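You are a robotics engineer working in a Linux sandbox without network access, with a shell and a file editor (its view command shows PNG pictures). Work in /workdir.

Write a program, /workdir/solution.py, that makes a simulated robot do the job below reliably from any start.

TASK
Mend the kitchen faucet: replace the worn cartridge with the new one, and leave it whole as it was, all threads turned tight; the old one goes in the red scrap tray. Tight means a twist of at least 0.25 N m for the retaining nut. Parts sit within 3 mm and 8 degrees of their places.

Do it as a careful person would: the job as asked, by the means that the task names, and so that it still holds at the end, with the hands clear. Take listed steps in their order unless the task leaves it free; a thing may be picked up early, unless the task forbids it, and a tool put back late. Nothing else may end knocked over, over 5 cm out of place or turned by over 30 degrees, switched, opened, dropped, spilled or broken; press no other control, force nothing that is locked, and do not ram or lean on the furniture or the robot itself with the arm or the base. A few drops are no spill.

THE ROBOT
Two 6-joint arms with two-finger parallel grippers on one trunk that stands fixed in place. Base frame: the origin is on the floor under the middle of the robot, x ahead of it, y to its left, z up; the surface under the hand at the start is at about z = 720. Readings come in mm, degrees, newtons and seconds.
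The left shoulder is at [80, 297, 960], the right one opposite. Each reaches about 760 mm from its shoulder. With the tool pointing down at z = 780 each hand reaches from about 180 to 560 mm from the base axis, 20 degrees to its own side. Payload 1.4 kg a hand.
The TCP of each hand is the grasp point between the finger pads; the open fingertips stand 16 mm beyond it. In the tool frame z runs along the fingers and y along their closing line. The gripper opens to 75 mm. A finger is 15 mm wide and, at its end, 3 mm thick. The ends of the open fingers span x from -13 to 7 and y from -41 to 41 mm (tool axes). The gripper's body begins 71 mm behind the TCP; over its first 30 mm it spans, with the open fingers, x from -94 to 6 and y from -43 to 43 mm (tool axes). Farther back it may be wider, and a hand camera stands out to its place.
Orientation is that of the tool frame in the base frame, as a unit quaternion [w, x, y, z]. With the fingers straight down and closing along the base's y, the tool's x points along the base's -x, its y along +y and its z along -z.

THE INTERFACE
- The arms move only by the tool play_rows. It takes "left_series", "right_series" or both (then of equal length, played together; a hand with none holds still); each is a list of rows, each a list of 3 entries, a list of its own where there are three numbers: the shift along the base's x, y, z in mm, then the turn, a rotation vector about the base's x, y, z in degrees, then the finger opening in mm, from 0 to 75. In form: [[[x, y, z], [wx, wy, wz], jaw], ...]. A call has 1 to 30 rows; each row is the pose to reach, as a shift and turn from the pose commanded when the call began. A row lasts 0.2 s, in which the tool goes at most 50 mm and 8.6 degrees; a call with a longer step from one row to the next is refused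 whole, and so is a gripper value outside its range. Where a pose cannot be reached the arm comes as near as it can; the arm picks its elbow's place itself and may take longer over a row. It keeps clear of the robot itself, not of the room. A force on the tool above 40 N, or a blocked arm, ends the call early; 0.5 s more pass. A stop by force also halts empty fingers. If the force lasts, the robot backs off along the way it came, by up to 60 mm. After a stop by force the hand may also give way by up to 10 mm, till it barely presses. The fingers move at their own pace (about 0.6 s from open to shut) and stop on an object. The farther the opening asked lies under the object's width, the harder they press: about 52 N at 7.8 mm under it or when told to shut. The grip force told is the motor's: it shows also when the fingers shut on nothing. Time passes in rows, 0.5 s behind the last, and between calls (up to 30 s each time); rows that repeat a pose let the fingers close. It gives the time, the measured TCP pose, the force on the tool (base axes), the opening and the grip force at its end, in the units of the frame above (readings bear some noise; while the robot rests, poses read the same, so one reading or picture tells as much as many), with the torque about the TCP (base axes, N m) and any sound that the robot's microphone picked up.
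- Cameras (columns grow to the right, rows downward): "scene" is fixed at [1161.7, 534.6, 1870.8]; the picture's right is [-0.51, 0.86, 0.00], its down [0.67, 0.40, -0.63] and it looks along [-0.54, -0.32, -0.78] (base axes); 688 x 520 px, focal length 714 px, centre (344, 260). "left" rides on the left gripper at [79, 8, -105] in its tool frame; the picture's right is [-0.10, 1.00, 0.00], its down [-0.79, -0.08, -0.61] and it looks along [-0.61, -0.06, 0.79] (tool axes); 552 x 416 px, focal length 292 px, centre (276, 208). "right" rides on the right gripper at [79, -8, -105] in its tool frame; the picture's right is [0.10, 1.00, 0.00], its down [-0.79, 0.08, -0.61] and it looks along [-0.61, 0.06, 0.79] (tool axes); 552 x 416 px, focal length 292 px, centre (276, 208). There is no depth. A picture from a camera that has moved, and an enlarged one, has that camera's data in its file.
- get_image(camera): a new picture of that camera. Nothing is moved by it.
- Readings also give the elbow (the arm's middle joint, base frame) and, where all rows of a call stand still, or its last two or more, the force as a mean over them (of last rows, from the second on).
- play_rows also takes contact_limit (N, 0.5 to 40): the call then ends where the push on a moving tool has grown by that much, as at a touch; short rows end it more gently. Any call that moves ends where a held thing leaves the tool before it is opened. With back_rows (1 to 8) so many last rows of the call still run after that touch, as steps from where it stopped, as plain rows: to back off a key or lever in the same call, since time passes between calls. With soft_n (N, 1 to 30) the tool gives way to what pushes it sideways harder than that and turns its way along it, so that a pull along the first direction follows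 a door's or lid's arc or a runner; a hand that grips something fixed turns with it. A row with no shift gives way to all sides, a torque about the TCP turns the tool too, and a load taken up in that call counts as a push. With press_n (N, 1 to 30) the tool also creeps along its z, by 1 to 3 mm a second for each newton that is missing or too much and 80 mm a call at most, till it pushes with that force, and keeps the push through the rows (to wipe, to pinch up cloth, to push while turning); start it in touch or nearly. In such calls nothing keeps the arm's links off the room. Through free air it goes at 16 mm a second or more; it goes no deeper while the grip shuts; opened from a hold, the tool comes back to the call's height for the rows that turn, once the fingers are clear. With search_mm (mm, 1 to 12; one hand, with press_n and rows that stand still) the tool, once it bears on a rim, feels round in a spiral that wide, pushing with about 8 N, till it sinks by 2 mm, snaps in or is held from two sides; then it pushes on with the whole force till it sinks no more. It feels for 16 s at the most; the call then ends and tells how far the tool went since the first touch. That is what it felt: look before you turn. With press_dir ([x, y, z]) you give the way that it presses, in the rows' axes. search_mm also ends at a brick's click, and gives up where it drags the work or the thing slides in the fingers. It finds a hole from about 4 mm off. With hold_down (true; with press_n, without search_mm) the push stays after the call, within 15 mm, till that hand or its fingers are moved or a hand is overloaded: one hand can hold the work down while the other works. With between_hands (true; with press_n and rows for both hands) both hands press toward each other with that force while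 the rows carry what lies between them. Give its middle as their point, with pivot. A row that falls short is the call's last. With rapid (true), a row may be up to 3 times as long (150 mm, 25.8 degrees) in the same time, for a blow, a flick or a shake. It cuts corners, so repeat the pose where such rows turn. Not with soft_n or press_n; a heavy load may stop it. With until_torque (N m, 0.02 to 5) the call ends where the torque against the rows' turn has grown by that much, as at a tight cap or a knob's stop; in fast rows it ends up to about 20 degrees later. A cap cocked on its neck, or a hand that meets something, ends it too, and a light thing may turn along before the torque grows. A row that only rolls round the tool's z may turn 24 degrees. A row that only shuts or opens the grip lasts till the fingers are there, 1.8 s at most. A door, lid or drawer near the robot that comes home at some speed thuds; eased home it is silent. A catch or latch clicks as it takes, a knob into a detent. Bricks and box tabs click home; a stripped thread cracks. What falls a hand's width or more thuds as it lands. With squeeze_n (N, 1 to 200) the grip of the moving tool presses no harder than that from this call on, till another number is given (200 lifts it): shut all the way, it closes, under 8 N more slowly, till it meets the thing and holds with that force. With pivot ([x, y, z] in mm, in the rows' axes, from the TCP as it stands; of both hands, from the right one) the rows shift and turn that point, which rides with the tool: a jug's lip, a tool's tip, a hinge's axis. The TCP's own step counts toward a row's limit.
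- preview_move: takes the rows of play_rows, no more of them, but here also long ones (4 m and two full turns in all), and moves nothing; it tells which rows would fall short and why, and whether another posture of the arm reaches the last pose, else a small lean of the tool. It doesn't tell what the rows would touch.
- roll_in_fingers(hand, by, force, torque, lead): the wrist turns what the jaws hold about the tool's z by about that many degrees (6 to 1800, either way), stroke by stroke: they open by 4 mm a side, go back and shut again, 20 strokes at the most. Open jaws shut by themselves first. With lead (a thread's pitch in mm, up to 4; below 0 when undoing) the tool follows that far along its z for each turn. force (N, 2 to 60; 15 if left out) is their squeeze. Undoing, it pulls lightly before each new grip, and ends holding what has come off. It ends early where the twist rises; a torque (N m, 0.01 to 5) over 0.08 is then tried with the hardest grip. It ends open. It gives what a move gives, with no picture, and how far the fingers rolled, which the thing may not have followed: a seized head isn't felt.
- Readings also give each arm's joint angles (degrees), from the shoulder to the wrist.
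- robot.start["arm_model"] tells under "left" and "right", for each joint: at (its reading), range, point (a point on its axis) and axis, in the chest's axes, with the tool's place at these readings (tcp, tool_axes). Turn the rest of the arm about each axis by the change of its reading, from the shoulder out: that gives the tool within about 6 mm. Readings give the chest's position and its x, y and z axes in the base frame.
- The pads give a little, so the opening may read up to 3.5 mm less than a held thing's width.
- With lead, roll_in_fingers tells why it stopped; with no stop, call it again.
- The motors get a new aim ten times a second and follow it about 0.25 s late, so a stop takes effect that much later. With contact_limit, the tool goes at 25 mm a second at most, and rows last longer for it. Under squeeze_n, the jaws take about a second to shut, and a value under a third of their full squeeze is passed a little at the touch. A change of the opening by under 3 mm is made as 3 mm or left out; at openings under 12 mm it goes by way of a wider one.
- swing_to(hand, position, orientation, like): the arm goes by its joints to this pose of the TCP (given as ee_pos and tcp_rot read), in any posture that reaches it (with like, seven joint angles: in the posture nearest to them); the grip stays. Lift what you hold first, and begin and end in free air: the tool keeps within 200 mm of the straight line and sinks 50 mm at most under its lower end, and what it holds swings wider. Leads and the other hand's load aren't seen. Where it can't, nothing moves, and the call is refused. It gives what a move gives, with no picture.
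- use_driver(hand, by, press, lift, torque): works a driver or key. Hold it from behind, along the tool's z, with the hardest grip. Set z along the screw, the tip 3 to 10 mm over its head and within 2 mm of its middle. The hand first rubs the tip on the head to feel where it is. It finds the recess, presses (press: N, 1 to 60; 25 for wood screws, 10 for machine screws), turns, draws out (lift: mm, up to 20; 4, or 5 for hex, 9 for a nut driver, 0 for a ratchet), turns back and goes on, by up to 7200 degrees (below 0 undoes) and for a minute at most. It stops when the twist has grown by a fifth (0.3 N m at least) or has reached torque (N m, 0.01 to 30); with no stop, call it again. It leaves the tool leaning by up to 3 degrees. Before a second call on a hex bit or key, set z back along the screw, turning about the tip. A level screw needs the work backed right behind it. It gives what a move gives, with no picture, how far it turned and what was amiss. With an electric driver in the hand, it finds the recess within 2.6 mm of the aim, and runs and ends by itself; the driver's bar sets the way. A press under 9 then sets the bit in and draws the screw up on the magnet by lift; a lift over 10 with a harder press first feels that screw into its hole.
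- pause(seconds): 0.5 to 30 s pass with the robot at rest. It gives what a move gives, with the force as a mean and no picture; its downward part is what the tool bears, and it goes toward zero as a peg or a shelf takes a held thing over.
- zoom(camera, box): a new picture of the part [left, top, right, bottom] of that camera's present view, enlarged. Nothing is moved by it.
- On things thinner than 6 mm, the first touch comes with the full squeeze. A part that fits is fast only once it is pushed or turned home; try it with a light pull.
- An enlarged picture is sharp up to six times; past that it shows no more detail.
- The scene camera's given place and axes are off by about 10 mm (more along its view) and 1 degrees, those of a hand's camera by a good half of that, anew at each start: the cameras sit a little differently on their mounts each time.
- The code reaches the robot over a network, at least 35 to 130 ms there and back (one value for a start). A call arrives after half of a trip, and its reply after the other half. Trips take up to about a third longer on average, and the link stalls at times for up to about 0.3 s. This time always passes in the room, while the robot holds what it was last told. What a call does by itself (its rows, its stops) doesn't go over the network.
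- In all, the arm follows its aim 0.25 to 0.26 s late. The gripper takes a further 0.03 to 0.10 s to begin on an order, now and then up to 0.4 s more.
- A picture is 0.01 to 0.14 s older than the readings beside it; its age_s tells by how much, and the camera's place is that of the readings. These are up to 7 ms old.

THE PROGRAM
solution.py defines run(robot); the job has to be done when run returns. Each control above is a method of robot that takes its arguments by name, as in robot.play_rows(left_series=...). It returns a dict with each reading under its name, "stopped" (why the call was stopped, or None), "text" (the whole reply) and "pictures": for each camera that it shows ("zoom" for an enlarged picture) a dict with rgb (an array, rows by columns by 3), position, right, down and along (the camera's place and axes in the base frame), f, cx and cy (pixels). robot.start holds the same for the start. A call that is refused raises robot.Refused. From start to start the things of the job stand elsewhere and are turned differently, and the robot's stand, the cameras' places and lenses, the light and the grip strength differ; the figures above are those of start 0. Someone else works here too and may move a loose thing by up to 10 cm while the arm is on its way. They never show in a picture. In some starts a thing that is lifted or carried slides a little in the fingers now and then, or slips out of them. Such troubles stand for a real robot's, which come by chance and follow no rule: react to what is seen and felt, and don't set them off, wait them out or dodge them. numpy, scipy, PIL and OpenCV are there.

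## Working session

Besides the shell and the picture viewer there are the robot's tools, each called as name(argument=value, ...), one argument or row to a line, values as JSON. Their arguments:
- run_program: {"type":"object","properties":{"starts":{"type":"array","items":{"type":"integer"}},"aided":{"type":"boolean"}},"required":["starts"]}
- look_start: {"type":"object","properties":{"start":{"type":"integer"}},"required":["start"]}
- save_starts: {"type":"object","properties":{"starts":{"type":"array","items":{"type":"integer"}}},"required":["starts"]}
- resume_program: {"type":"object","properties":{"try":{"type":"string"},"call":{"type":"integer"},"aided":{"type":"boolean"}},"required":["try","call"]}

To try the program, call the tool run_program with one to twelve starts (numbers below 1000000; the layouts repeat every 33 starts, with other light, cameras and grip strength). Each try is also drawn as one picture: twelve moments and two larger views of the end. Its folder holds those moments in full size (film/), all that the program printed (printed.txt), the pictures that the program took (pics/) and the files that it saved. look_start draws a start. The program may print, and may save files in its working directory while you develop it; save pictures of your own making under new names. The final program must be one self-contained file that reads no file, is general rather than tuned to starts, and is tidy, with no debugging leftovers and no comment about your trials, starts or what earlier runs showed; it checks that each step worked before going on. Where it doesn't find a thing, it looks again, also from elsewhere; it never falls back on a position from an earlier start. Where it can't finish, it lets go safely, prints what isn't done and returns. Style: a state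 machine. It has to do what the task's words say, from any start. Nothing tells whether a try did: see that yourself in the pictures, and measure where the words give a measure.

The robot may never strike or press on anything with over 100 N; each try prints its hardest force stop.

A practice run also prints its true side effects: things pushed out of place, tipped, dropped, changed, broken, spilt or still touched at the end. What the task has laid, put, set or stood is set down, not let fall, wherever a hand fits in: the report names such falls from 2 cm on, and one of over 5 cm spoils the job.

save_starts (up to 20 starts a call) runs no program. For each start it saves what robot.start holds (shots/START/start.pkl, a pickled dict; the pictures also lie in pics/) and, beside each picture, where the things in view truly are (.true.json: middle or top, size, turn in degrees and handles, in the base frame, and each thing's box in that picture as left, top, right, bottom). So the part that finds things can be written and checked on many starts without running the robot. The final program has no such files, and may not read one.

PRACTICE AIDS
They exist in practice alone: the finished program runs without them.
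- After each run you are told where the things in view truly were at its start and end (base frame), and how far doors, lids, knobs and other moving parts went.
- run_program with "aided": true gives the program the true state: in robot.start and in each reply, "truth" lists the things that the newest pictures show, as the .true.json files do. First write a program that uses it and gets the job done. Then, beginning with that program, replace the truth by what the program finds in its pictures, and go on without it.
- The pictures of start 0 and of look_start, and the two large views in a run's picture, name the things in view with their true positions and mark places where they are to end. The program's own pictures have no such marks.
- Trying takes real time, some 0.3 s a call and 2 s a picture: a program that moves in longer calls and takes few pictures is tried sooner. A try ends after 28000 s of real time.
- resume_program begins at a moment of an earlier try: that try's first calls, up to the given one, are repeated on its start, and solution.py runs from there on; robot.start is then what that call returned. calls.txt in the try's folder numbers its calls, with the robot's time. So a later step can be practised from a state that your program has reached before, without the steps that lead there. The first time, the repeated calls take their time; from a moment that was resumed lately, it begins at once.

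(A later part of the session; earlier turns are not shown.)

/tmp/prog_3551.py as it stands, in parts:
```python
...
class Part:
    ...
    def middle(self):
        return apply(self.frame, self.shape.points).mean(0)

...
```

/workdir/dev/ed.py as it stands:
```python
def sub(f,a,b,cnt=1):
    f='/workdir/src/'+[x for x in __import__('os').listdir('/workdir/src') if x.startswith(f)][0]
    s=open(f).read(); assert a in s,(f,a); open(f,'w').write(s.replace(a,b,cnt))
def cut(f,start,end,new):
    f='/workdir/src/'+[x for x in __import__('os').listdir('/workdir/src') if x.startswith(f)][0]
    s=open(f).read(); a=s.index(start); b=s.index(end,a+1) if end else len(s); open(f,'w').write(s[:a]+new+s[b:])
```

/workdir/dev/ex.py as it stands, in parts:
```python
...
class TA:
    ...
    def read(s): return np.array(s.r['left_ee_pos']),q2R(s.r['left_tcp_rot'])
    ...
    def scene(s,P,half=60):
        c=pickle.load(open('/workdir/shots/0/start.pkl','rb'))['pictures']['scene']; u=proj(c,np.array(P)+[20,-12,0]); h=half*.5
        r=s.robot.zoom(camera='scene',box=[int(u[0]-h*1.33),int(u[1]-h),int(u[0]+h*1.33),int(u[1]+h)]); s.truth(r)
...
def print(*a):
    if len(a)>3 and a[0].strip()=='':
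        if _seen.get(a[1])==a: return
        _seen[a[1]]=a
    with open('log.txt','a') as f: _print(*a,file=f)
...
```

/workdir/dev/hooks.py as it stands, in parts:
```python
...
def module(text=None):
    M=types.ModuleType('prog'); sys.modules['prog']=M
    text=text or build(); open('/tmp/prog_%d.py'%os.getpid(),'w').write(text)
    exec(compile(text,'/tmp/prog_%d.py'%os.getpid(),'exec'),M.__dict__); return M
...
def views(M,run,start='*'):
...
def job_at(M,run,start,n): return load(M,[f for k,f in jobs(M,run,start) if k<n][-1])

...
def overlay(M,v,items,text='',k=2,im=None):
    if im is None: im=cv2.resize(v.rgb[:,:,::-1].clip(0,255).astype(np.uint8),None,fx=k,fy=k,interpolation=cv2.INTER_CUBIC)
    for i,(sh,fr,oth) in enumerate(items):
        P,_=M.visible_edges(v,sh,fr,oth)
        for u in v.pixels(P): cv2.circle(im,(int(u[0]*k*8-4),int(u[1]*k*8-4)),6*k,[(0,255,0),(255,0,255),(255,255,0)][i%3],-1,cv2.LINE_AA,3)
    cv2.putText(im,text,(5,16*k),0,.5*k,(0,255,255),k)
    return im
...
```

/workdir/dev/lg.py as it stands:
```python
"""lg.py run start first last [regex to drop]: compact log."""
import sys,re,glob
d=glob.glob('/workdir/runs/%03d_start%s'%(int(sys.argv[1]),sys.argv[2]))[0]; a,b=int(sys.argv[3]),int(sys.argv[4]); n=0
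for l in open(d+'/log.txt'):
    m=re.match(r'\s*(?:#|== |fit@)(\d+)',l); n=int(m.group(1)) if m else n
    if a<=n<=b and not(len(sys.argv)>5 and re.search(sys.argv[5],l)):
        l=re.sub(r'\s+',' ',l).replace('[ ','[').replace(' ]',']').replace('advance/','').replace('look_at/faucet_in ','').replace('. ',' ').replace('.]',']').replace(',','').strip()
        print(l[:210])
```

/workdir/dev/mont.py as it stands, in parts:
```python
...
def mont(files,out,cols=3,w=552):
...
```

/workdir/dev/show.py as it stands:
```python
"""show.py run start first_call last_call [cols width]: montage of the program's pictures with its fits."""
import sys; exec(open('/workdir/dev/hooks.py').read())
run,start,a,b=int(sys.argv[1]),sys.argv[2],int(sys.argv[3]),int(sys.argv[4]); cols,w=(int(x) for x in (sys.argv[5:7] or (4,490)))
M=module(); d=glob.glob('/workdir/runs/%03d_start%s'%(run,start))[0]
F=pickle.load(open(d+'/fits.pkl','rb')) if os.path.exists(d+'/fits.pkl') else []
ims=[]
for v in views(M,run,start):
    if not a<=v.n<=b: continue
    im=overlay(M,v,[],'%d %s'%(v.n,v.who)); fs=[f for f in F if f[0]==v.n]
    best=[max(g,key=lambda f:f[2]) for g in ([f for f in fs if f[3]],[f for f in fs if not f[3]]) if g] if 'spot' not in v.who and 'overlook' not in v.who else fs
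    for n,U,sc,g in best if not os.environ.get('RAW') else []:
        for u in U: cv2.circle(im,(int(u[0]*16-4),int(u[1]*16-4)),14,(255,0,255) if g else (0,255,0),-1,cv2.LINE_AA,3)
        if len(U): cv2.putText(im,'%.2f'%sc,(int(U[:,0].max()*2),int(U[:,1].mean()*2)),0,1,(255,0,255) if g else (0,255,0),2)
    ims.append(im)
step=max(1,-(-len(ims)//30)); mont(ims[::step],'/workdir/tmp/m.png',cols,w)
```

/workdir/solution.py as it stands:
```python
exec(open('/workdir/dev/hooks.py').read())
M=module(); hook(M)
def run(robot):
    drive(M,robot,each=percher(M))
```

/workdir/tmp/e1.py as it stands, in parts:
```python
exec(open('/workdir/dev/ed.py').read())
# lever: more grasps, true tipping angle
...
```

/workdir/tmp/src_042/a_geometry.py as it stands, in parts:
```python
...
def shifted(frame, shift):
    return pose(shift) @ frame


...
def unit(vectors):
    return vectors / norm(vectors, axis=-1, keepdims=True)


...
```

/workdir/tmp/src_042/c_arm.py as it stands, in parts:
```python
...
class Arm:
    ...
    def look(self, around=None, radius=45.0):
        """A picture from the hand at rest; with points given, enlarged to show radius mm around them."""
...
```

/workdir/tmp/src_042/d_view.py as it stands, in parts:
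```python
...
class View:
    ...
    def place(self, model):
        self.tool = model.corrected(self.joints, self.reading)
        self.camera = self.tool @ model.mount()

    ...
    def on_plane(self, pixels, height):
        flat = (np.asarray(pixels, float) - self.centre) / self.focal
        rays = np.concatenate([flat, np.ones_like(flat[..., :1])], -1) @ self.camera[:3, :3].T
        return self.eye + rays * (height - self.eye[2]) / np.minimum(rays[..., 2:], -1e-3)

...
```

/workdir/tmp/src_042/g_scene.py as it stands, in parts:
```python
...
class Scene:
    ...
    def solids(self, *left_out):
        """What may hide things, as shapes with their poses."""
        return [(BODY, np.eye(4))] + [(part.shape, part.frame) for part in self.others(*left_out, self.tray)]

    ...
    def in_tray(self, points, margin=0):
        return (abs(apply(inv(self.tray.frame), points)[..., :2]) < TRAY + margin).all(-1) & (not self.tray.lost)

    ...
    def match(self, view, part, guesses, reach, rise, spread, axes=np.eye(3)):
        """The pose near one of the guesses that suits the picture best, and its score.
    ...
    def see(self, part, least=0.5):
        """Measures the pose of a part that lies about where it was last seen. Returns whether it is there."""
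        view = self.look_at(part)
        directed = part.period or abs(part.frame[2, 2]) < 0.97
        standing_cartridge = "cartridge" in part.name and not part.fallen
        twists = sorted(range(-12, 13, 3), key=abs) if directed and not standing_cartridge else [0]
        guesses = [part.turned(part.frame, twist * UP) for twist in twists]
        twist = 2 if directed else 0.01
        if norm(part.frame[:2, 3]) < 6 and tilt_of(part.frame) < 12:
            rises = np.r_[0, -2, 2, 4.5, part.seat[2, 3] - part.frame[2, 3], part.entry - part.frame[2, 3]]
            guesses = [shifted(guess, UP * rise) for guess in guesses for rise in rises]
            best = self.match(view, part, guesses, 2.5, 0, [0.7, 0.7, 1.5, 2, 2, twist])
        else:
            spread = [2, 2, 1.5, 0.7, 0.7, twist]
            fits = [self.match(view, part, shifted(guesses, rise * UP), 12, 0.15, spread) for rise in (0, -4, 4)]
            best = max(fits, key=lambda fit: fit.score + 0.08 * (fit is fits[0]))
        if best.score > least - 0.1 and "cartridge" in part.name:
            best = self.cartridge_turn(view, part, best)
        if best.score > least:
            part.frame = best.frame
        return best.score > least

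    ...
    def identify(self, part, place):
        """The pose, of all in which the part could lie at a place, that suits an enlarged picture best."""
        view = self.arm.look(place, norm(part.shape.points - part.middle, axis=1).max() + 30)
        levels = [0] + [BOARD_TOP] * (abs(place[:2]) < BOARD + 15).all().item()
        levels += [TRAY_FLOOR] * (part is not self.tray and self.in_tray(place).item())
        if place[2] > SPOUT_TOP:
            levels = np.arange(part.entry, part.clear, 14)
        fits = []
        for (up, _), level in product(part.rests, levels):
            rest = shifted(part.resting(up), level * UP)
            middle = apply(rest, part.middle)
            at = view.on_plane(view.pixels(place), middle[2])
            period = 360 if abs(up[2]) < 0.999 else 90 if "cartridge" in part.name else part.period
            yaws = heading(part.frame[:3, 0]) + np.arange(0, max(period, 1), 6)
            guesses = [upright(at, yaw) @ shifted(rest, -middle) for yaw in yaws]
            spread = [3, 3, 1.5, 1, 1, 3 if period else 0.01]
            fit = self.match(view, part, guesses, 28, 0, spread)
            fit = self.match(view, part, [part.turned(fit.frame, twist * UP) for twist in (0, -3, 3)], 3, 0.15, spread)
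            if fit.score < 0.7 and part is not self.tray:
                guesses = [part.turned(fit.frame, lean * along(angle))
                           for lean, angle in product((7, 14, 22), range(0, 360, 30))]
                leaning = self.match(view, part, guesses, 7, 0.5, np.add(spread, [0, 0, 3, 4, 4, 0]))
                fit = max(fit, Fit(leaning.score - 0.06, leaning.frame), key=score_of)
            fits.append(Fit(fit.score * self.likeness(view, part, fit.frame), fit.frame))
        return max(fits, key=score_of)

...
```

run_program(
  starts=[109,110,111,112],
)

```text
start 109: the program ran to its end; ended at 1844 s after 854 calls; force stops 0; side effects: none; picture: runs/044_start109/film.png
truly, at the start (base frame, mm): new cartridge middle [560.0, 4.0, 760.0], turned -127.0 degrees; dome cover middle [430.0, 120.0, 817.0], turned 180.0 degrees; lever handle middle [430.0, 156.0, 857.0], turned 180.0 degrees; red scrap tray top [280.0, -30.0, 724.0], turned 177.0 degrees; scrap tray middle [280.0, -30.0, 737.0], turned 177.0 degrees; faucet leaflet middle [586.0, -223.0, 853.0], turned -176.0 degrees; short edge trim middle [657.0, 125.0, 740.0], turned -90.0 degrees; long edge trim middle [709.0, 125.0, 740.0], turned -90.0 degrees
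truly, at the end (base frame, mm): dome cover middle [430.0, 120.0, 817.0], turned -179.0 degrees; lever handle middle [430.0, 156.0, 857.0], turned 179.0 degrees; worn cartridge middle [281.0, -28.0, 764.0], turned 150.0 degrees; red scrap tray top [280.0, -30.0, 724.0], turned 177.0 degrees; scrap tray middle [280.0, -30.0, 737.0], turned 177.0 degrees; short edge trim middle [657.0, 125.0, 740.0], turned -90.0 degrees; faucet leaflet middle [586.0, -223.0, 853.0], turned -176.0 degrees; long edge trim middle [709.0, 125.0, 740.0], turned -90.0 degrees
TROUBLE at 160 lever a place is out of reach
  RECOVERED lever calls 72 189
  RECOVERED new cartridge calls 392 457
  RECOVERED nylon ring calls 471 532
TROUBLE at 585 nut a part slipped out of the fingers
  RECOVERED nut calls 547 701
  RECOVERED limit ring calls 716 757
  RECOVERED lever calls 802 851
The faucet is mended, and the worn cartridge is in the scrap tray.

start 110: the program ran to its end; ended at 1644 s after 856 calls; force stops 0; side effects: none; picture: runs/044_start110/film.png
truly, at the start (base frame, mm): new cartridge middle [506.0, -81.0, 760.0], turned -58.0 degrees; dome cover middle [530.0, 70.0, 817.0], turned 180.0 degrees; lever handle middle [530.0, 106.0, 857.0], turned 180.0 degrees; red scrap tray top [380.0, -80.0, 724.0], turned 177.0 degrees; scrap tray middle [380.0, -80.0, 737.0], turned 177.0 degrees; faucet leaflet middle [693.0, -285.0, 853.0], turned -178.0 degrees
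truly, at the end (base frame, mm): dome cover middle [530.0, 70.0, 817.0], turned 180.0 degrees; lever handle middle [531.0, 107.0, 857.0], turned 179.0 degrees; worn cartridge middle [383.0, -86.0, 764.0], turned 137.0 degrees; red scrap tray top [380.0, -86.0, 724.0], turned 177.0 degrees; scrap tray middle [380.0, -86.0, 737.0], turned 177.0 degrees; short edge trim middle [757.0, 75.0, 740.0], turned -90.0 degrees; faucet leaflet middle [693.0, -285.0, 853.0], turned -178.0 degrees; long edge trim middle [809.0, 75.0, 740.0], turned -90.0 degrees
TROUBLE at 133 lever a place is out of reach
  RECOVERED lever calls 73 155
  RECOVERED new cartridge calls 375 442
TROUBLE at 474 nylon ring the nylon ring is not where it was
  RECOVERED nylon ring calls 457 505
TROUBLE at 508 nut the nut is not where it was
TROUBLE at 536 nut the nut has swung round in the fingers
  RECOVERED nut calls 543 684
  RECOVERED limit ring calls 700 740
  RECOVERED lever calls 789 853
The faucet is mended, and the worn cartridge is in the scrap tray.

start 111: the program ran to its end; ended at 1614 s after 746 calls; force stops 0; side effects: none; picture: runs/044_start111/film.png
truly, at the start (base frame, mm): new cartridge middle [600.0, 0.0, 760.0], turned -115.0 degrees; dome cover middle [430.0, 170.0, 817.0], turned 180.0 degrees; lever handle middle [430.0, 206.0, 857.0], turned 180.0 degrees; red scrap tray top [280.0, 20.0, 724.0], turned 177.0 degrees; scrap tray middle [280.0, 20.0, 737.0], turned 177.0 degrees; faucet leaflet middle [422.0, -178.0, 853.0], turned 171.0 degrees
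truly, at the end (base frame, mm): new cartridge middle [410.0, 164.0, 830.0], turned 166.0 degrees; nylon ring middle [558.0, 233.0, 724.0], turned 180.0 degrees; retaining nut middle [447.0, 46.0, 732.0], turned -135.0 degrees; limit ring middle [318.0, 313.0, 724.0], turned -160.0 degrees; dome cover middle [399.0, 311.0, 742.0], turned -160.0 degrees; lever handle middle [505.0, 291.0, 730.0], turned -77.0 degrees; worn cartridge middle [282.0, 22.0, 764.0], turned 141.0 degrees; red scrap tray top [280.0, 20.0, 724.0], turned 177.0 degrees; scrap tray middle [280.0, 20.0, 737.0], turned 177.0 degrees; short edge trim middle [657.0, 175.0, 740.0], turned -90.0 degrees; faucet leaflet middle [422.0, -178.0, 853.0], turned 171.0 degrees; long edge trim middle [709.0, 175.0, 740.0], turned -90.0 degrees
  RECOVERED lever calls 71 146
TROUBLE at 476 new cartridge the new cartridge is nowhere to be seen
  FAILED new cartridge calls 349 743 the new cartridge is nowhere to be seen
The faucet is mended, and the worn cartridge is in the scrap tray.

start 112: the program ran to its end; ended at 1631 s after 861 calls; force stops 0; side effects: none; picture: runs/044_start112/film.png
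truly, at the start (base frame, mm): new cartridge middle [601.0, -100.0, 760.0], turned 16.0 degrees; dome cover middle [480.0, 70.0, 817.0], turned 180.0 degrees; lever handle middle [480.0, 106.0, 857.0], turned 180.0 degrees; red scrap tray top [461.0, -67.0, 724.0], turned -85.0 degrees; scrap tray middle [461.0, -67.0, 737.0], turned -85.0 degrees; faucet leaflet middle [563.0, -275.0, 853.0], turned -177.0 degrees
truly, at the end (base frame, mm): new cartridge middle [480.0, 72.0, 820.0], turned -179.0 degrees; dome cover middle [480.0, 70.0, 817.0], turned -180.0 degrees; lever handle middle [483.0, 155.0, 744.0], turned -36.0 degrees; worn cartridge middle [462.0, -68.0, 764.0], turned 170.0 degrees; red scrap tray top [461.0, -67.0, 724.0], turned -85.0 degrees; scrap tray middle [461.0, -67.0, 737.0], turned -85.0 degrees; short edge trim middle [707.0, 75.0, 740.0], turned -90.0 degrees; long edge trim middle [759.0, 75.0, 740.0], turned -90.0 degrees; faucet leaflet middle [563.0, -275.0, 853.0], turned -177.0 degrees
  RECOVERED lever calls 73 117
  RECOVERED new cartridge calls 338 451
  RECOVERED nylon ring calls 465 519
  RECOVERED nut calls 533 628
  RECOVERED limit ring calls 645 684
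TROUBLE at 753 lever the lever is not where it was
TROUBLE at 858 lever the lever does not stay where it belongs
  FAILED lever calls 738 858 the lever does not stay where it belongs
The faucet is mended, and the worn cartridge is in the scrap tray.
```

```bash
cd /workdir; python dev/show.py 44 111 349 375 4 480; cp tmp/m.png tmp/m111.png; python dev/show.py 44 112 738 790 4 480; cp tmp/m.png tmp/m112.png; python dev/lg.py 44 112 738 800 'group|identify|spotted/see' | cut -c1-150 | head -70; python dev/lg.py 44 111 349 375 'group' | grep identify | sort -k11 -r | awk '{print}' | cut -c1-120 | sort -t' ' -k10,10 -r | head -12
```

```text
#738 1405s grip/rest p [31.6 97.3 113.2] [-51.5 11.1 -18.9] e [-0.7 0.8 -0.2] F [-1.7 0.3 0.1] Mz 0.02 gap 54.9
!! DROP lever [27 93 94]
== 738 RECOVER lever [cpu 316]
#739 1406s grip/rest p [31.7 97.4 113.4] [-51.4 11.1 -18.9] e [-0.6 0.9 -0] F [-1.9 0.6 -0.1] Mz 0.02 gap 54.9
#740 1408s recover/back_off p [46.7 109.2 161.5] [-50 14.9 -15.3] e [-1 0.1 -0.2] F [4.0 0.1 -0.3] Mz -0.02 gap 54.9
== 740 CHECK lever [cpu 316]
#741 1411s find/overlook p [-55.8 24.5 198.7] [-18 0.3 -0.2] e [2.9 -1.5 0.3] F [-1.1 -0.4 0.1] Mz -0.02 gap 54.9
#744 1414s spotted/overlook p [-82.2 12 212.3] [-20.4 0 -0.2] e [2.3 -1.9 -1.1] F [2.1 -1.1 1.3] Mz -0.02 gap 54.9
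== 750 TAKE lever [cpu 332]
#751 1437s take p [-37.4 80.8 80.7] [-27 54.8 -7] e [-0.3 0.9 2.5] F [0.4 -0.1 0.2] Mz -0.01 gap 54.9
fit@753 take/see [-5.58 47.58 35.11] [54 3.8 166.6] score 0.20 n 177
fit@753 take/see [-1.6 44.51 32.27] [53.3 3.8 166.6] score 0.17 n 164
fit@753 take/see [-0.39 44.65 41.35] [56.3 3.8 166.6] score 0.28 n 178
!! TROUBLE Trouble('the lever is not where it was')
== 753 RECOVER lever [cpu 335]
#754 1442s grip/rest p [-37.6 80.8 80.5] [-27.1 54.8 -7.1] e [-0.4 0.5 1.3] F [0.5 -0.4 0.3] Mz 0.03 gap 54.9
#755 1443s recover/back_off p [-57.3 98.2 123.4] [-27.1 55 -7] e [0.3 1.2 1] F [1.2 0.0 -1.2] Mz 0.02 gap 54.9
== 755 CHECK lever [cpu 335]
fit@757 find/see [0.38 44.49 36.2] [57.9 4.4 166.6] score 0.27 n 153
fit@757 find/see [-2.69 45.97 30.92] [61.7 3.7 166.5] score 0.18 n 135
fit@757 find/see [-2.68 47.47 39.3] [60.5 4.1 166.6] score 0.39 n 164
#758 1449s find/overlook p [-63.7 83 209.9] [-23.2 0.4 -0.3] e [-1.4 -0 -0.1] F [-1.7 1.6 0.3] Mz -0.03 gap 54.9
fit@762 find/see [-13.32 53.8 31] [57 4 166.6] score 0.70 n 166
fit@762 find/see [-12.18 52.79 27.84] [57.1 3.8 166.6] score 0.65 n 166
fit@762 find/see [-14.66 55.17 34.64] [56.9 4 166.8] score 0.75 n 167
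== 762 TAKE lever [cpu 339]
#763 1459s take p [-31.8 83.9 77.5] [-65.5 54.3 5] e [-0.2 1.3 -0.9] F [-0.4 -0.1 1.5] Mz 0.04 gap 54.9
fit@765 take/see [-7.4 38.69 37.11] [53.8 4 166.6] score 0.27 n 149
fit@765 take/see [4.2 44.55 32.68] [57.7 4.1 166.6] score 0.20 n 146
fit@765 take/see [-9.24 40.89 40.36] [56.9 3.9 166.6] score 0.18 n 162
!! TROUBLE Trouble('the lever is not where it was')
== 765 RECOVER lever [cpu 342]
#766 1463s grip/rest p [-31.8 83.9 77.4] [-65.5 54.3 5] e [-0.1 0.8 -0.7] F [-0.1 0.1 0.3] Mz 0.02 gap 54.9
#767 1464s recover/back_off p [-44.3 106.2 122] [-66.1 54.9 5.5] e [1.6 1.1 0.6] F [1.3 -0.2 -1.9] Mz 0.02 gap 54.9
== 767 CHECK lever [cpu 342]
fit@769 find/see [-9.38 38.36 35.55] [48.4 4 166.6] score 0.18 n 108
fit@769 find/see [-17.24 55.14 26.39] [48 4 166.7] score 0.23 n 104
fit@769 find/see [-12.47 42.4 38.96] [58.4 4.3 166.5] score 0.38 n 124
#770 1471s find/overlook p [-64.9 78.7 210.6] [-24.2 0.5 -0.2] e [-0.1 -0.2 0.6] F [-1.4 -0.2 -1.2] Mz -0.03 gap 54.9
fit@774 find/see [-13.02 54.4 31.23] [57 4 166.6] score 0.71 n 166
fit@774 find/see [-11.27 55.11 27.33] [56.7 4 166.5] score 0.65 n 167
fit@774 find/see [-14.37 55.81 35.01] [56.9 4 166.6] score 0.76 n 167
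== 774 TAKE lever [cpu 346]
#775 1480s take p [-39.2 74.9 79.7] [-26.7 54.6 -7.4] e [0.5 -0.8 1.1] F [-0.9 -0.3 0.9] Mz -0.03 gap 54.9
fit@777 take/see [-5.28 48.66 34.51] [59.2 4.1 166.6] score 0.16 n 178
fit@777 take/see [-0.89 45.85 32.14] [57 4 166.6] score 0.16 n 173
fit@777 take/see [-0.31 45.73 41.32] [57.1 4.3 166.7] score 0.30 n 185
!! TROUBLE Trouble('the lever is not where it was')
== 777 RECOVER lever [cpu 349]
#778 1484s grip/rest p [-39.3 74.9 79.6] [-26.7 54.6 -7.4] e [0.2 -0.5 0.6] F [-0.7 0.2 0.9] Mz 0.01 gap 54.9
#779 1485s recover/back_off p [-58.5 92.6 122.3] [-26.8 54.9 -7.3] e [1.4 0.5 0.1] F [0.4 0.0 -0.6] Mz 0.02 gap 54.9
== 779 CHECK lever [cpu 349]
fit@781 find/see [1.14 45.25 36.32] [58.4 4.3 166.6] score 0.26 n 157
fit@781 find/see [-2.2 46.44 31.17] [62.1 3.8 166.6] score 0.17 n 136
fit@781 find/see [-2.33 47.59 39.42] [60.6 4.2 166.6] score 0.35 n 166
#782 1491s find/overlook p [-64.5 79.4 209.6] [-24 0.3 -0.3] e [0 -0.1 -0.4] F [-2.1 0.2 -0.4] Mz -0.03 gap 54.9
fit@786 find/see [-12.8 55.46 31.35] [56.6 4.1 166.7] score 0.71 n 166
fit@786 find/see [-11.74 53.09 28.03] [57.3 3.8 166.6] score 0.65 n 165
fit@786 find/see [-14.32 55.71 35.09] [56.8 4.1 166.8] score 0.77 n 167
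== 786 TAKE lever [cpu 352]
#787 1501s take p [-31 83.9 80.2] [-66.2 54.6 4.9] e [-0.2 -0.5 1.4] F [0.8 -0.3 0.7] Mz -0.03 gap 54.9
fit@789 take/see [-8.75 39.37 37.18] [54 4.3 166.7] score 0.27 n 143
fit@789 take/see [-12.06 44.36 30.86] [53.4 4.2 166.7] score 0.18 n 137
fit@789 take/see [-11.81 40.79 40.63] [51 4.2 166.6] score 0.17 n 161
!! TROUBLE Trouble('the lever is not where it was')
== 789 RECOVER lever [cpu 356]
#790 1505s grip/rest p [-31.1 83.9 80] [-66.1 54.6 4.8] e [-0.3 -0.3 0.6] F [-0.6 0.9 0.5] Mz 0.01 gap 54.9
#791 1507s recover/back_off p [-45 106.8 121.6] [-66.1 54.5 4.9] e [-0 0.5 -1.1] F [1.0 0.1 -0.9] Mz 0.0 gap 54.9
== 791 CHECK lever [cpu 356]
fit@793 find/see [-9.7 39.7 36.02] [50.8 4.1 166.7] score 0.22 n 113
fit@359 spotted/identify [-44.28 -89.33 46.85] [-149.6 67.2 122.6] score 0.45 n 173
fit@359 spotted/identify [-37.17 -92.86 30.5] [-148.6 67.6 123.4] score 0.45 n 172
fit@364 spotted/identify [234.22 -1.96 28] [29.2 74.7 118.3] score 0.37 n 171
fit@364 spotted/identify [230.13 -0.95 20.21] [39.7 89.6 129.2] score 0.32 n 156
fit@374 spotted/identify [25.27 47.75 120.14] [-1.2 66.5 129.2] score 0.29 n 209
fit@364 spotted/identify [229.66 3.12 20.17] [21.7 89.8 111] score 0.28 n 154
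fit@359 spotted/identify [-45.08 -91.67 20.4] [-92.4 89.9 -179.2] score 0.26 n 161
fit@374 spotted/identify [-14.68 5.09 85.42] [130.5 21.2 -7.7] score 0.25 n 219
fit@374 spotted/identify [25.26 44.71 108.73] [-125.2 89.7 6] score 0.24 n 247
fit@359 spotted/identify [-9.48 -26.68 -1.81] [140 8.3 -12] score 0.24 n 131
fit@359 spotted/identify [-43.89 -90.83 20.5] [-91.1 89.9 -174.7] score 0.24 n 163
fit@364 spotted/identify [214.99 -17.5 -0.21] [177.4 -23 1.4] score 0.23 n 278
```

View /workdir/tmp/m111.png

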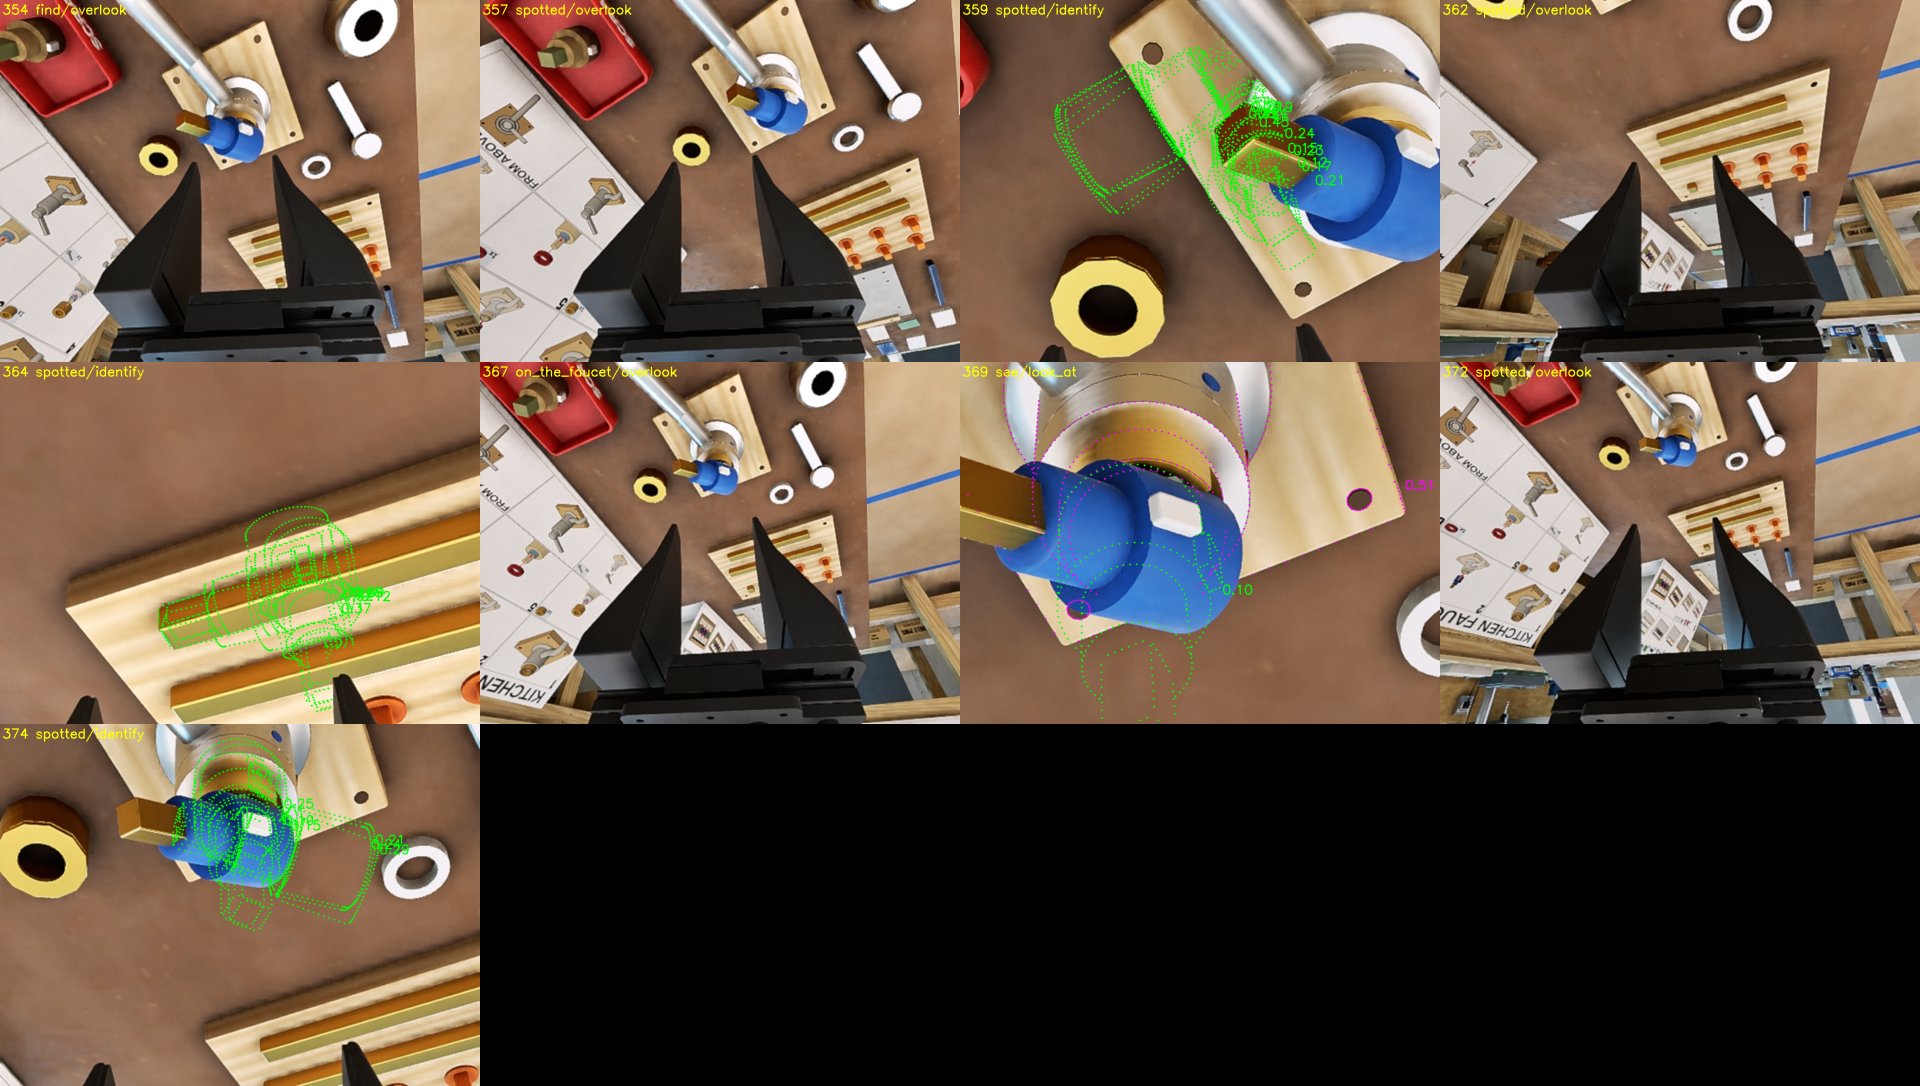

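View /workdir/tmp/m112.png

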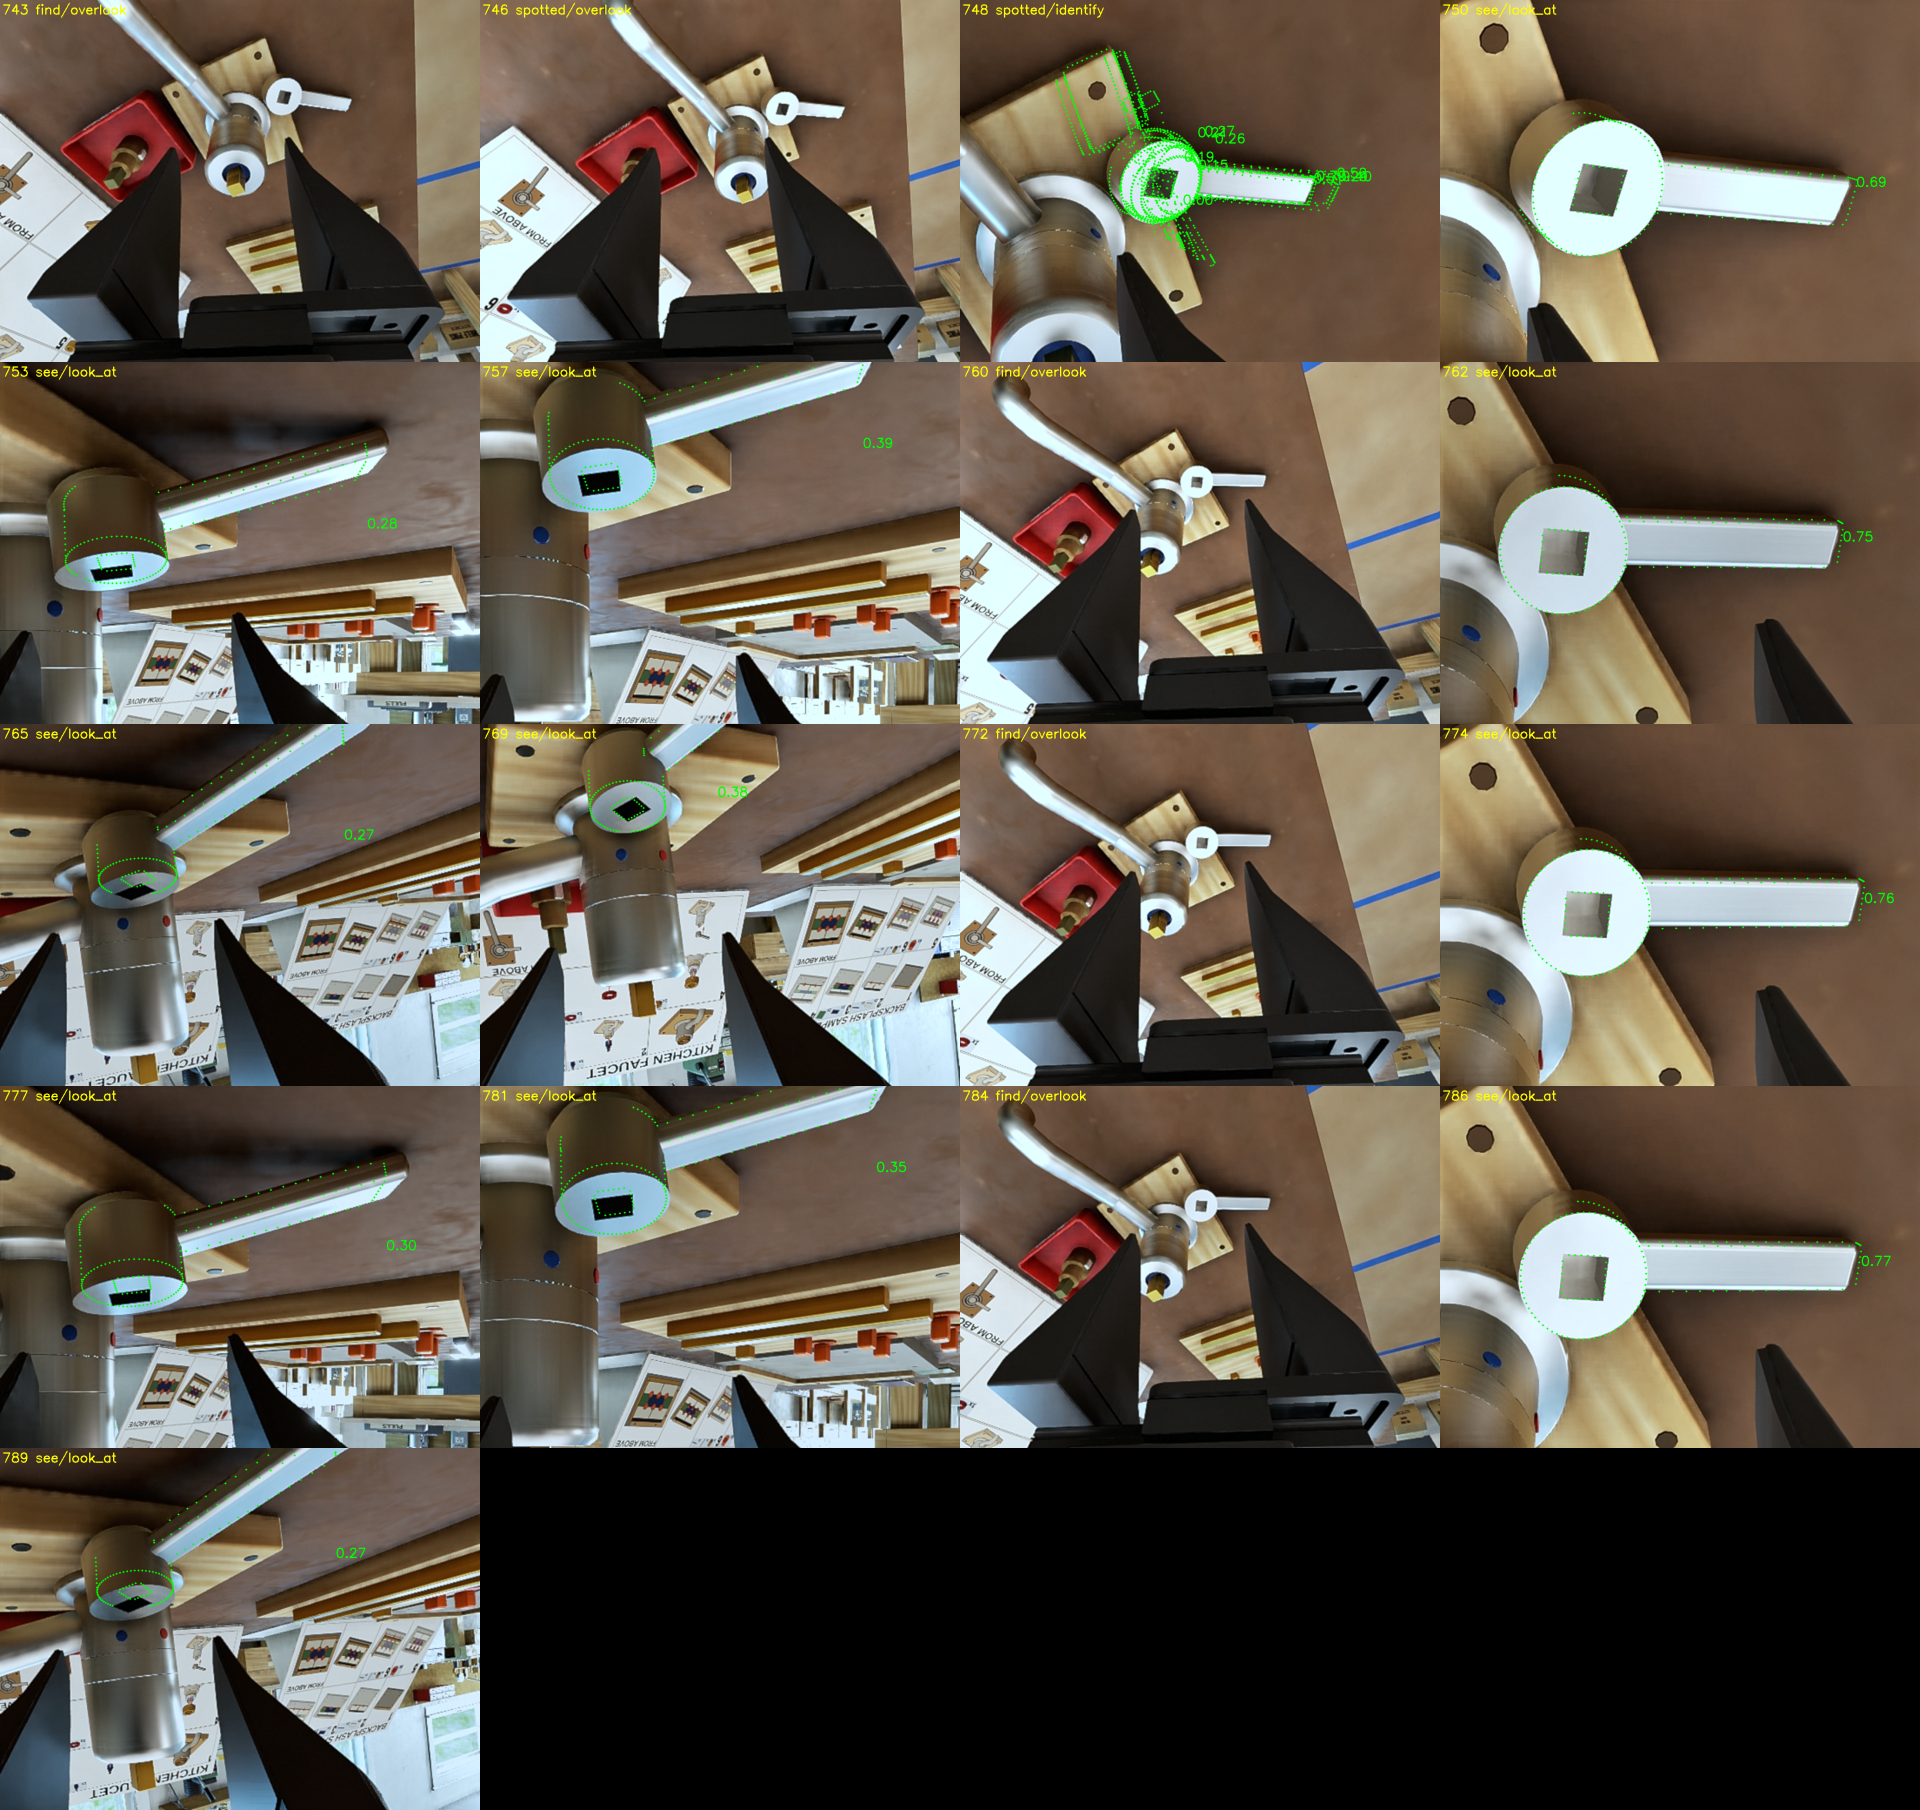

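```bash
cd /workdir; cat > tmp/e4.py <<'E'
exec(open('/workdir/dev/ed.py').read())
cut('g','''        view = self.arm.look(place, norm(part.shape.points''','''            rest = shifted(part.resting''','''        size = norm(part.shape.points - part.middle, axis=1).max()
        view, ups = self.arm.look(place, size + 30), [up for up, _ in part.rests]
        levels = [0] + [BOARD_TOP] * (abs(place[:2]) < BOARD + 0.7 * size).all().item()
        levels += [TRAY_FLOOR] * (part is not self.tray and self.in_tray(place).item())
        if place[2] > SPOUT_TOP:
            ups, levels = ups + [unit(UP - SIDEWAYS)], np.arange(part.entry - 7, part.clear, 14)
        fits = []
        for up, level in product(ups, levels):
''')
sub('g','''            best = max(fits, key=lambda fit: fit.score + 0.08 * (fit is fits[0]))
''','''            best = max(fits, key=lambda fit: fit.score + 0.08 * (fit is fits[0]))
            if best.score < least and (abs(part.frame[:2, 3]) < BOARD + 10).all():
                best = self.match(view, part, guesses, 20, 1, np.add(spread, [2, 2, 2, 4, 4, 0]))
''')
E
python tmp/e4.py; cat > tmp/id.py <<'E'
exec(open('/workdir/dev/hooks.py').read())
M=module(); ims=[]
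def ident(st,n,place=None):
    j=job_at(M,44,st,n); V={v.n:v for v in views(M,44,st)}; v=V[n]; S=j.scene; p=j.part; p.lost=True
    j.arm.look=lambda *a,**k: v
    if place is None: place=v.on_plane(np.array(v.rgb.shape[1::-1])/2,15)
    t=time.time(); f=S.identify(p,np.array(place,float)); print(st,n,p.name,place,f.score,f.frame[:3,3],f.frame[2,:3],'%.0fs'%(time.time()-t))
    ims.append(overlay(M,v,[(p.shape,f.frame,S.solids(p))],'%d %.2f'%(n,f.score))); return j,V,f
def see(j,V,n,frame):
    v=V[n]; p=j.part; p.frame=frame; p.lost=False; j.arm.look=lambda *a,**k: v
    r=j.scene.see(p,.48); print(' see',n,r,p.frame[:3,3],p.frame[2,:3]); ims.append(overlay(M,v,[(p.shape,p.frame,j.scene.solids(p))],'%d'%n))
j,V,f=ident(112,748); see(j,V,753,f.frame)
old=job_at(M,44,112,751).part.frame
for n in (753,765): see(j,V,n,old)
p=job_at(M,44,111,374).part
ident(111,374,((p.entry+p.clear)/2+p.middle[2])*M.UP)
mont(ims,'tmp/m.png',3,620)
E
python tmp/id.py
```

```text
112 748 lever [ 4.18 76.65 15.  ] 0.7769994677613756 [-17.2   58.15  45.49] [-0.13  0.1  -0.99] 30s
 see 753 True [-16.87  56.83  49.35] [-0.12  0.11 -0.99]
 see 753 False [-10.58  58.5   30.89] [-0.07  0.23 -0.97]
 see 765 False [-10.58  58.5   30.89] [-0.07  0.23 -0.97]
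111 374 new cartridge [  0.    0.  135.4] 0.2794896104471794 [ -4.22 -13.86  89.17] [-0.62  0.05  0.78] 20s
```

View /workdir/tmp/m.png

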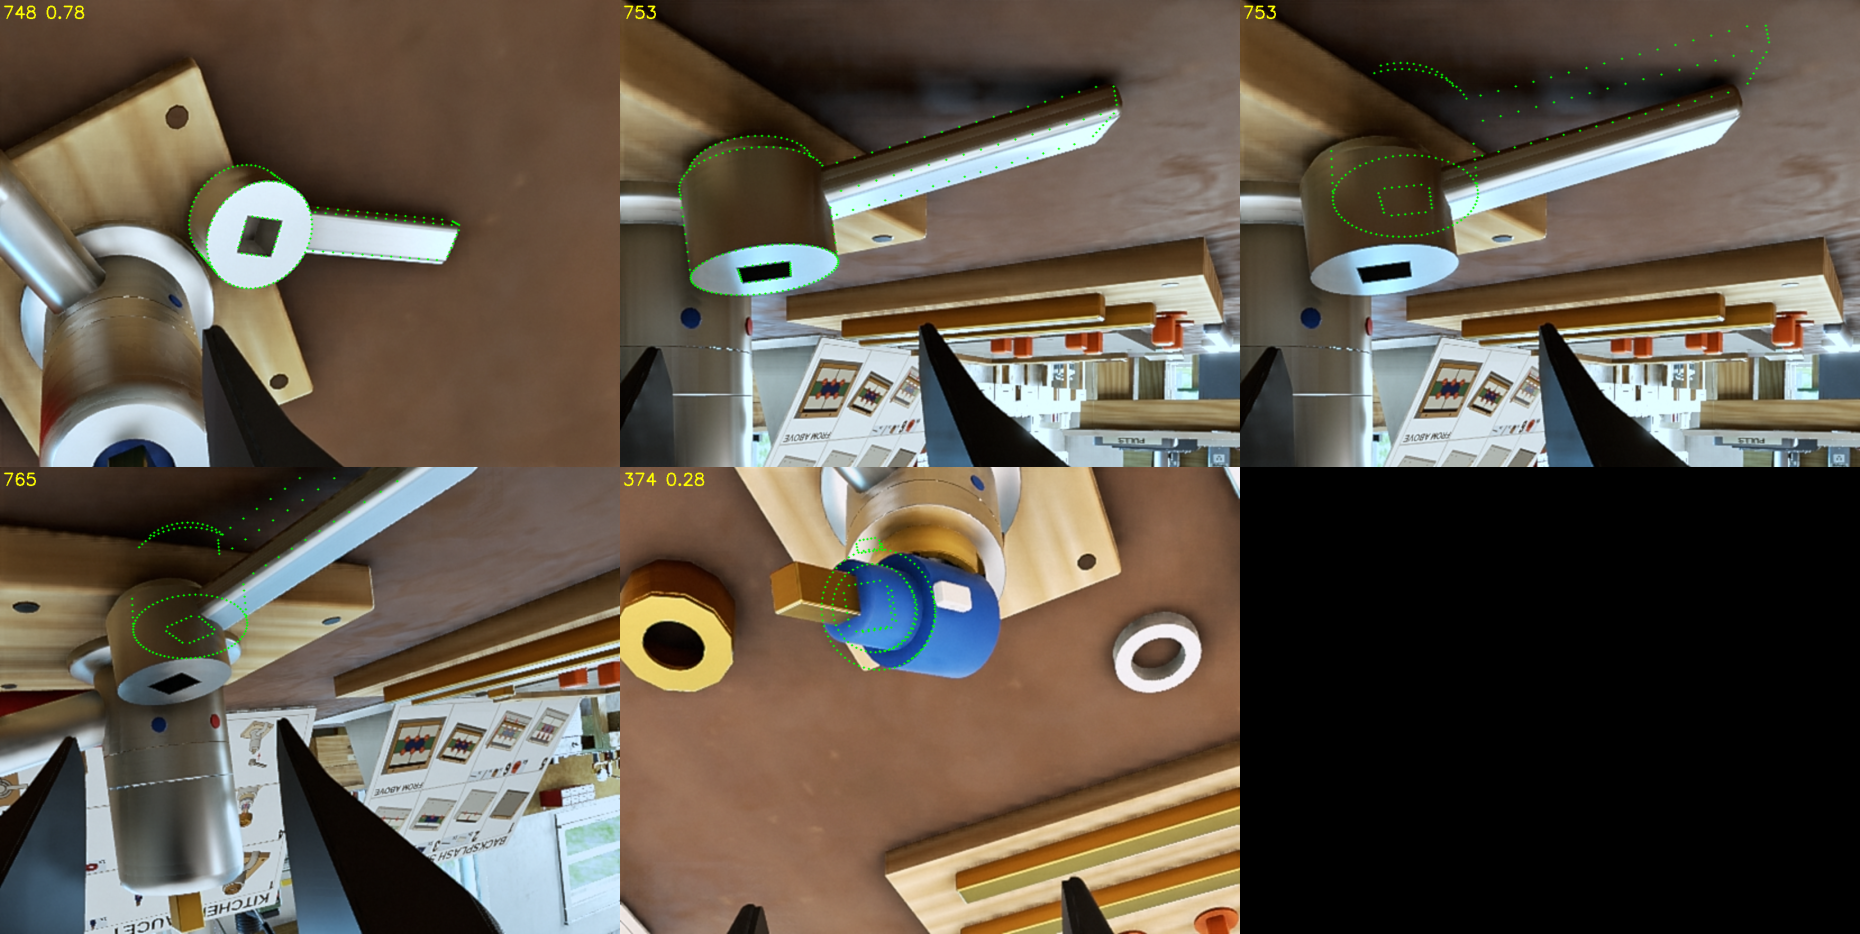

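```bash
cd /workdir; cat > tmp/e5.py <<'E'
exec(open('/workdir/dev/ed.py').read())
sub('g','''            if best.score < least and (abs(part.frame[:2, 3]) < BOARD + 10).all():
                best = self.match(view, part, guesses, 20, 1, np.add(spread, [2, 2, 2, 4, 4, 0]))
''','')
sub('g','''        view, ups = self.arm.look(place, size + 30), [up for up, _ in part.rests]
''','''        view = self.arm.look(place, size + 30)
''')
sub('g','''            ups, levels = ups + [unit(UP - SIDEWAYS)], np.arange(part.entry - 7, part.clear, 14)
''','''            levels = np.arange(part.entry, part.clear, 14)
''')
sub('g','for up, level in product(ups, levels):','for (up, _), level in product(part.rests, levels):')
E
python tmp/e5.py; diff src/g_scene.py tmp/src_042/g_scene.py; bash dev/final.sh; awk 'length>120' solution.py | wc -l; python tmp/unused.py 2>&1 | tail; python -m pyflakes solution.py 2>&1 | head -5; grep -n -i -E "open\(|pickle|truth|trial|start [0-9]|run [0-9]|debug|TODO" solution.py; grep -n "#" solution.py | grep -v -- "# ----"; grep -n "print" solution.py
```

```text
323,325c323,324
<         size = norm(part.shape.points - part.middle, axis=1).max()
<         view = self.arm.look(place, size + 30)
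<         levels = [0] + [BOARD_TOP] * (abs(place[:2]) < BOARD + 0.7 * size).all().item()
---
>         view = self.arm.look(place, norm(part.shape.points - part.middle, axis=1).max() + 30)
>         levels = [0] + [BOARD_TOP] * (abs(place[:2]) < BOARD + 15).all().item()
 1908 11511 95884 solution.py
0
['check', 'finish', 'give_up', 'lift', 'next_step', 'park_right_arm', 'push_home', 'recover', 'release', 'screw_on', 'snap_on', 'tighten', 'unscrew']
set()
python3.13: No module named pyflakes
25:EASY_UP = np.array([-0.242, 0.0, -0.970])  # upward in the tool's frame, when the hand is most at ease
160:    LEVER = 120.0  # mm of shift that count as much as a radian of turn
1882:        print("The faucet is mended, and the worn cartridge is in the scrap tray.")
1901:        print(f"Stopped, because {self.troubles[-1]}. Not done:")
1903:            print("-", self.TASKS[purpose].format(part.name))
```

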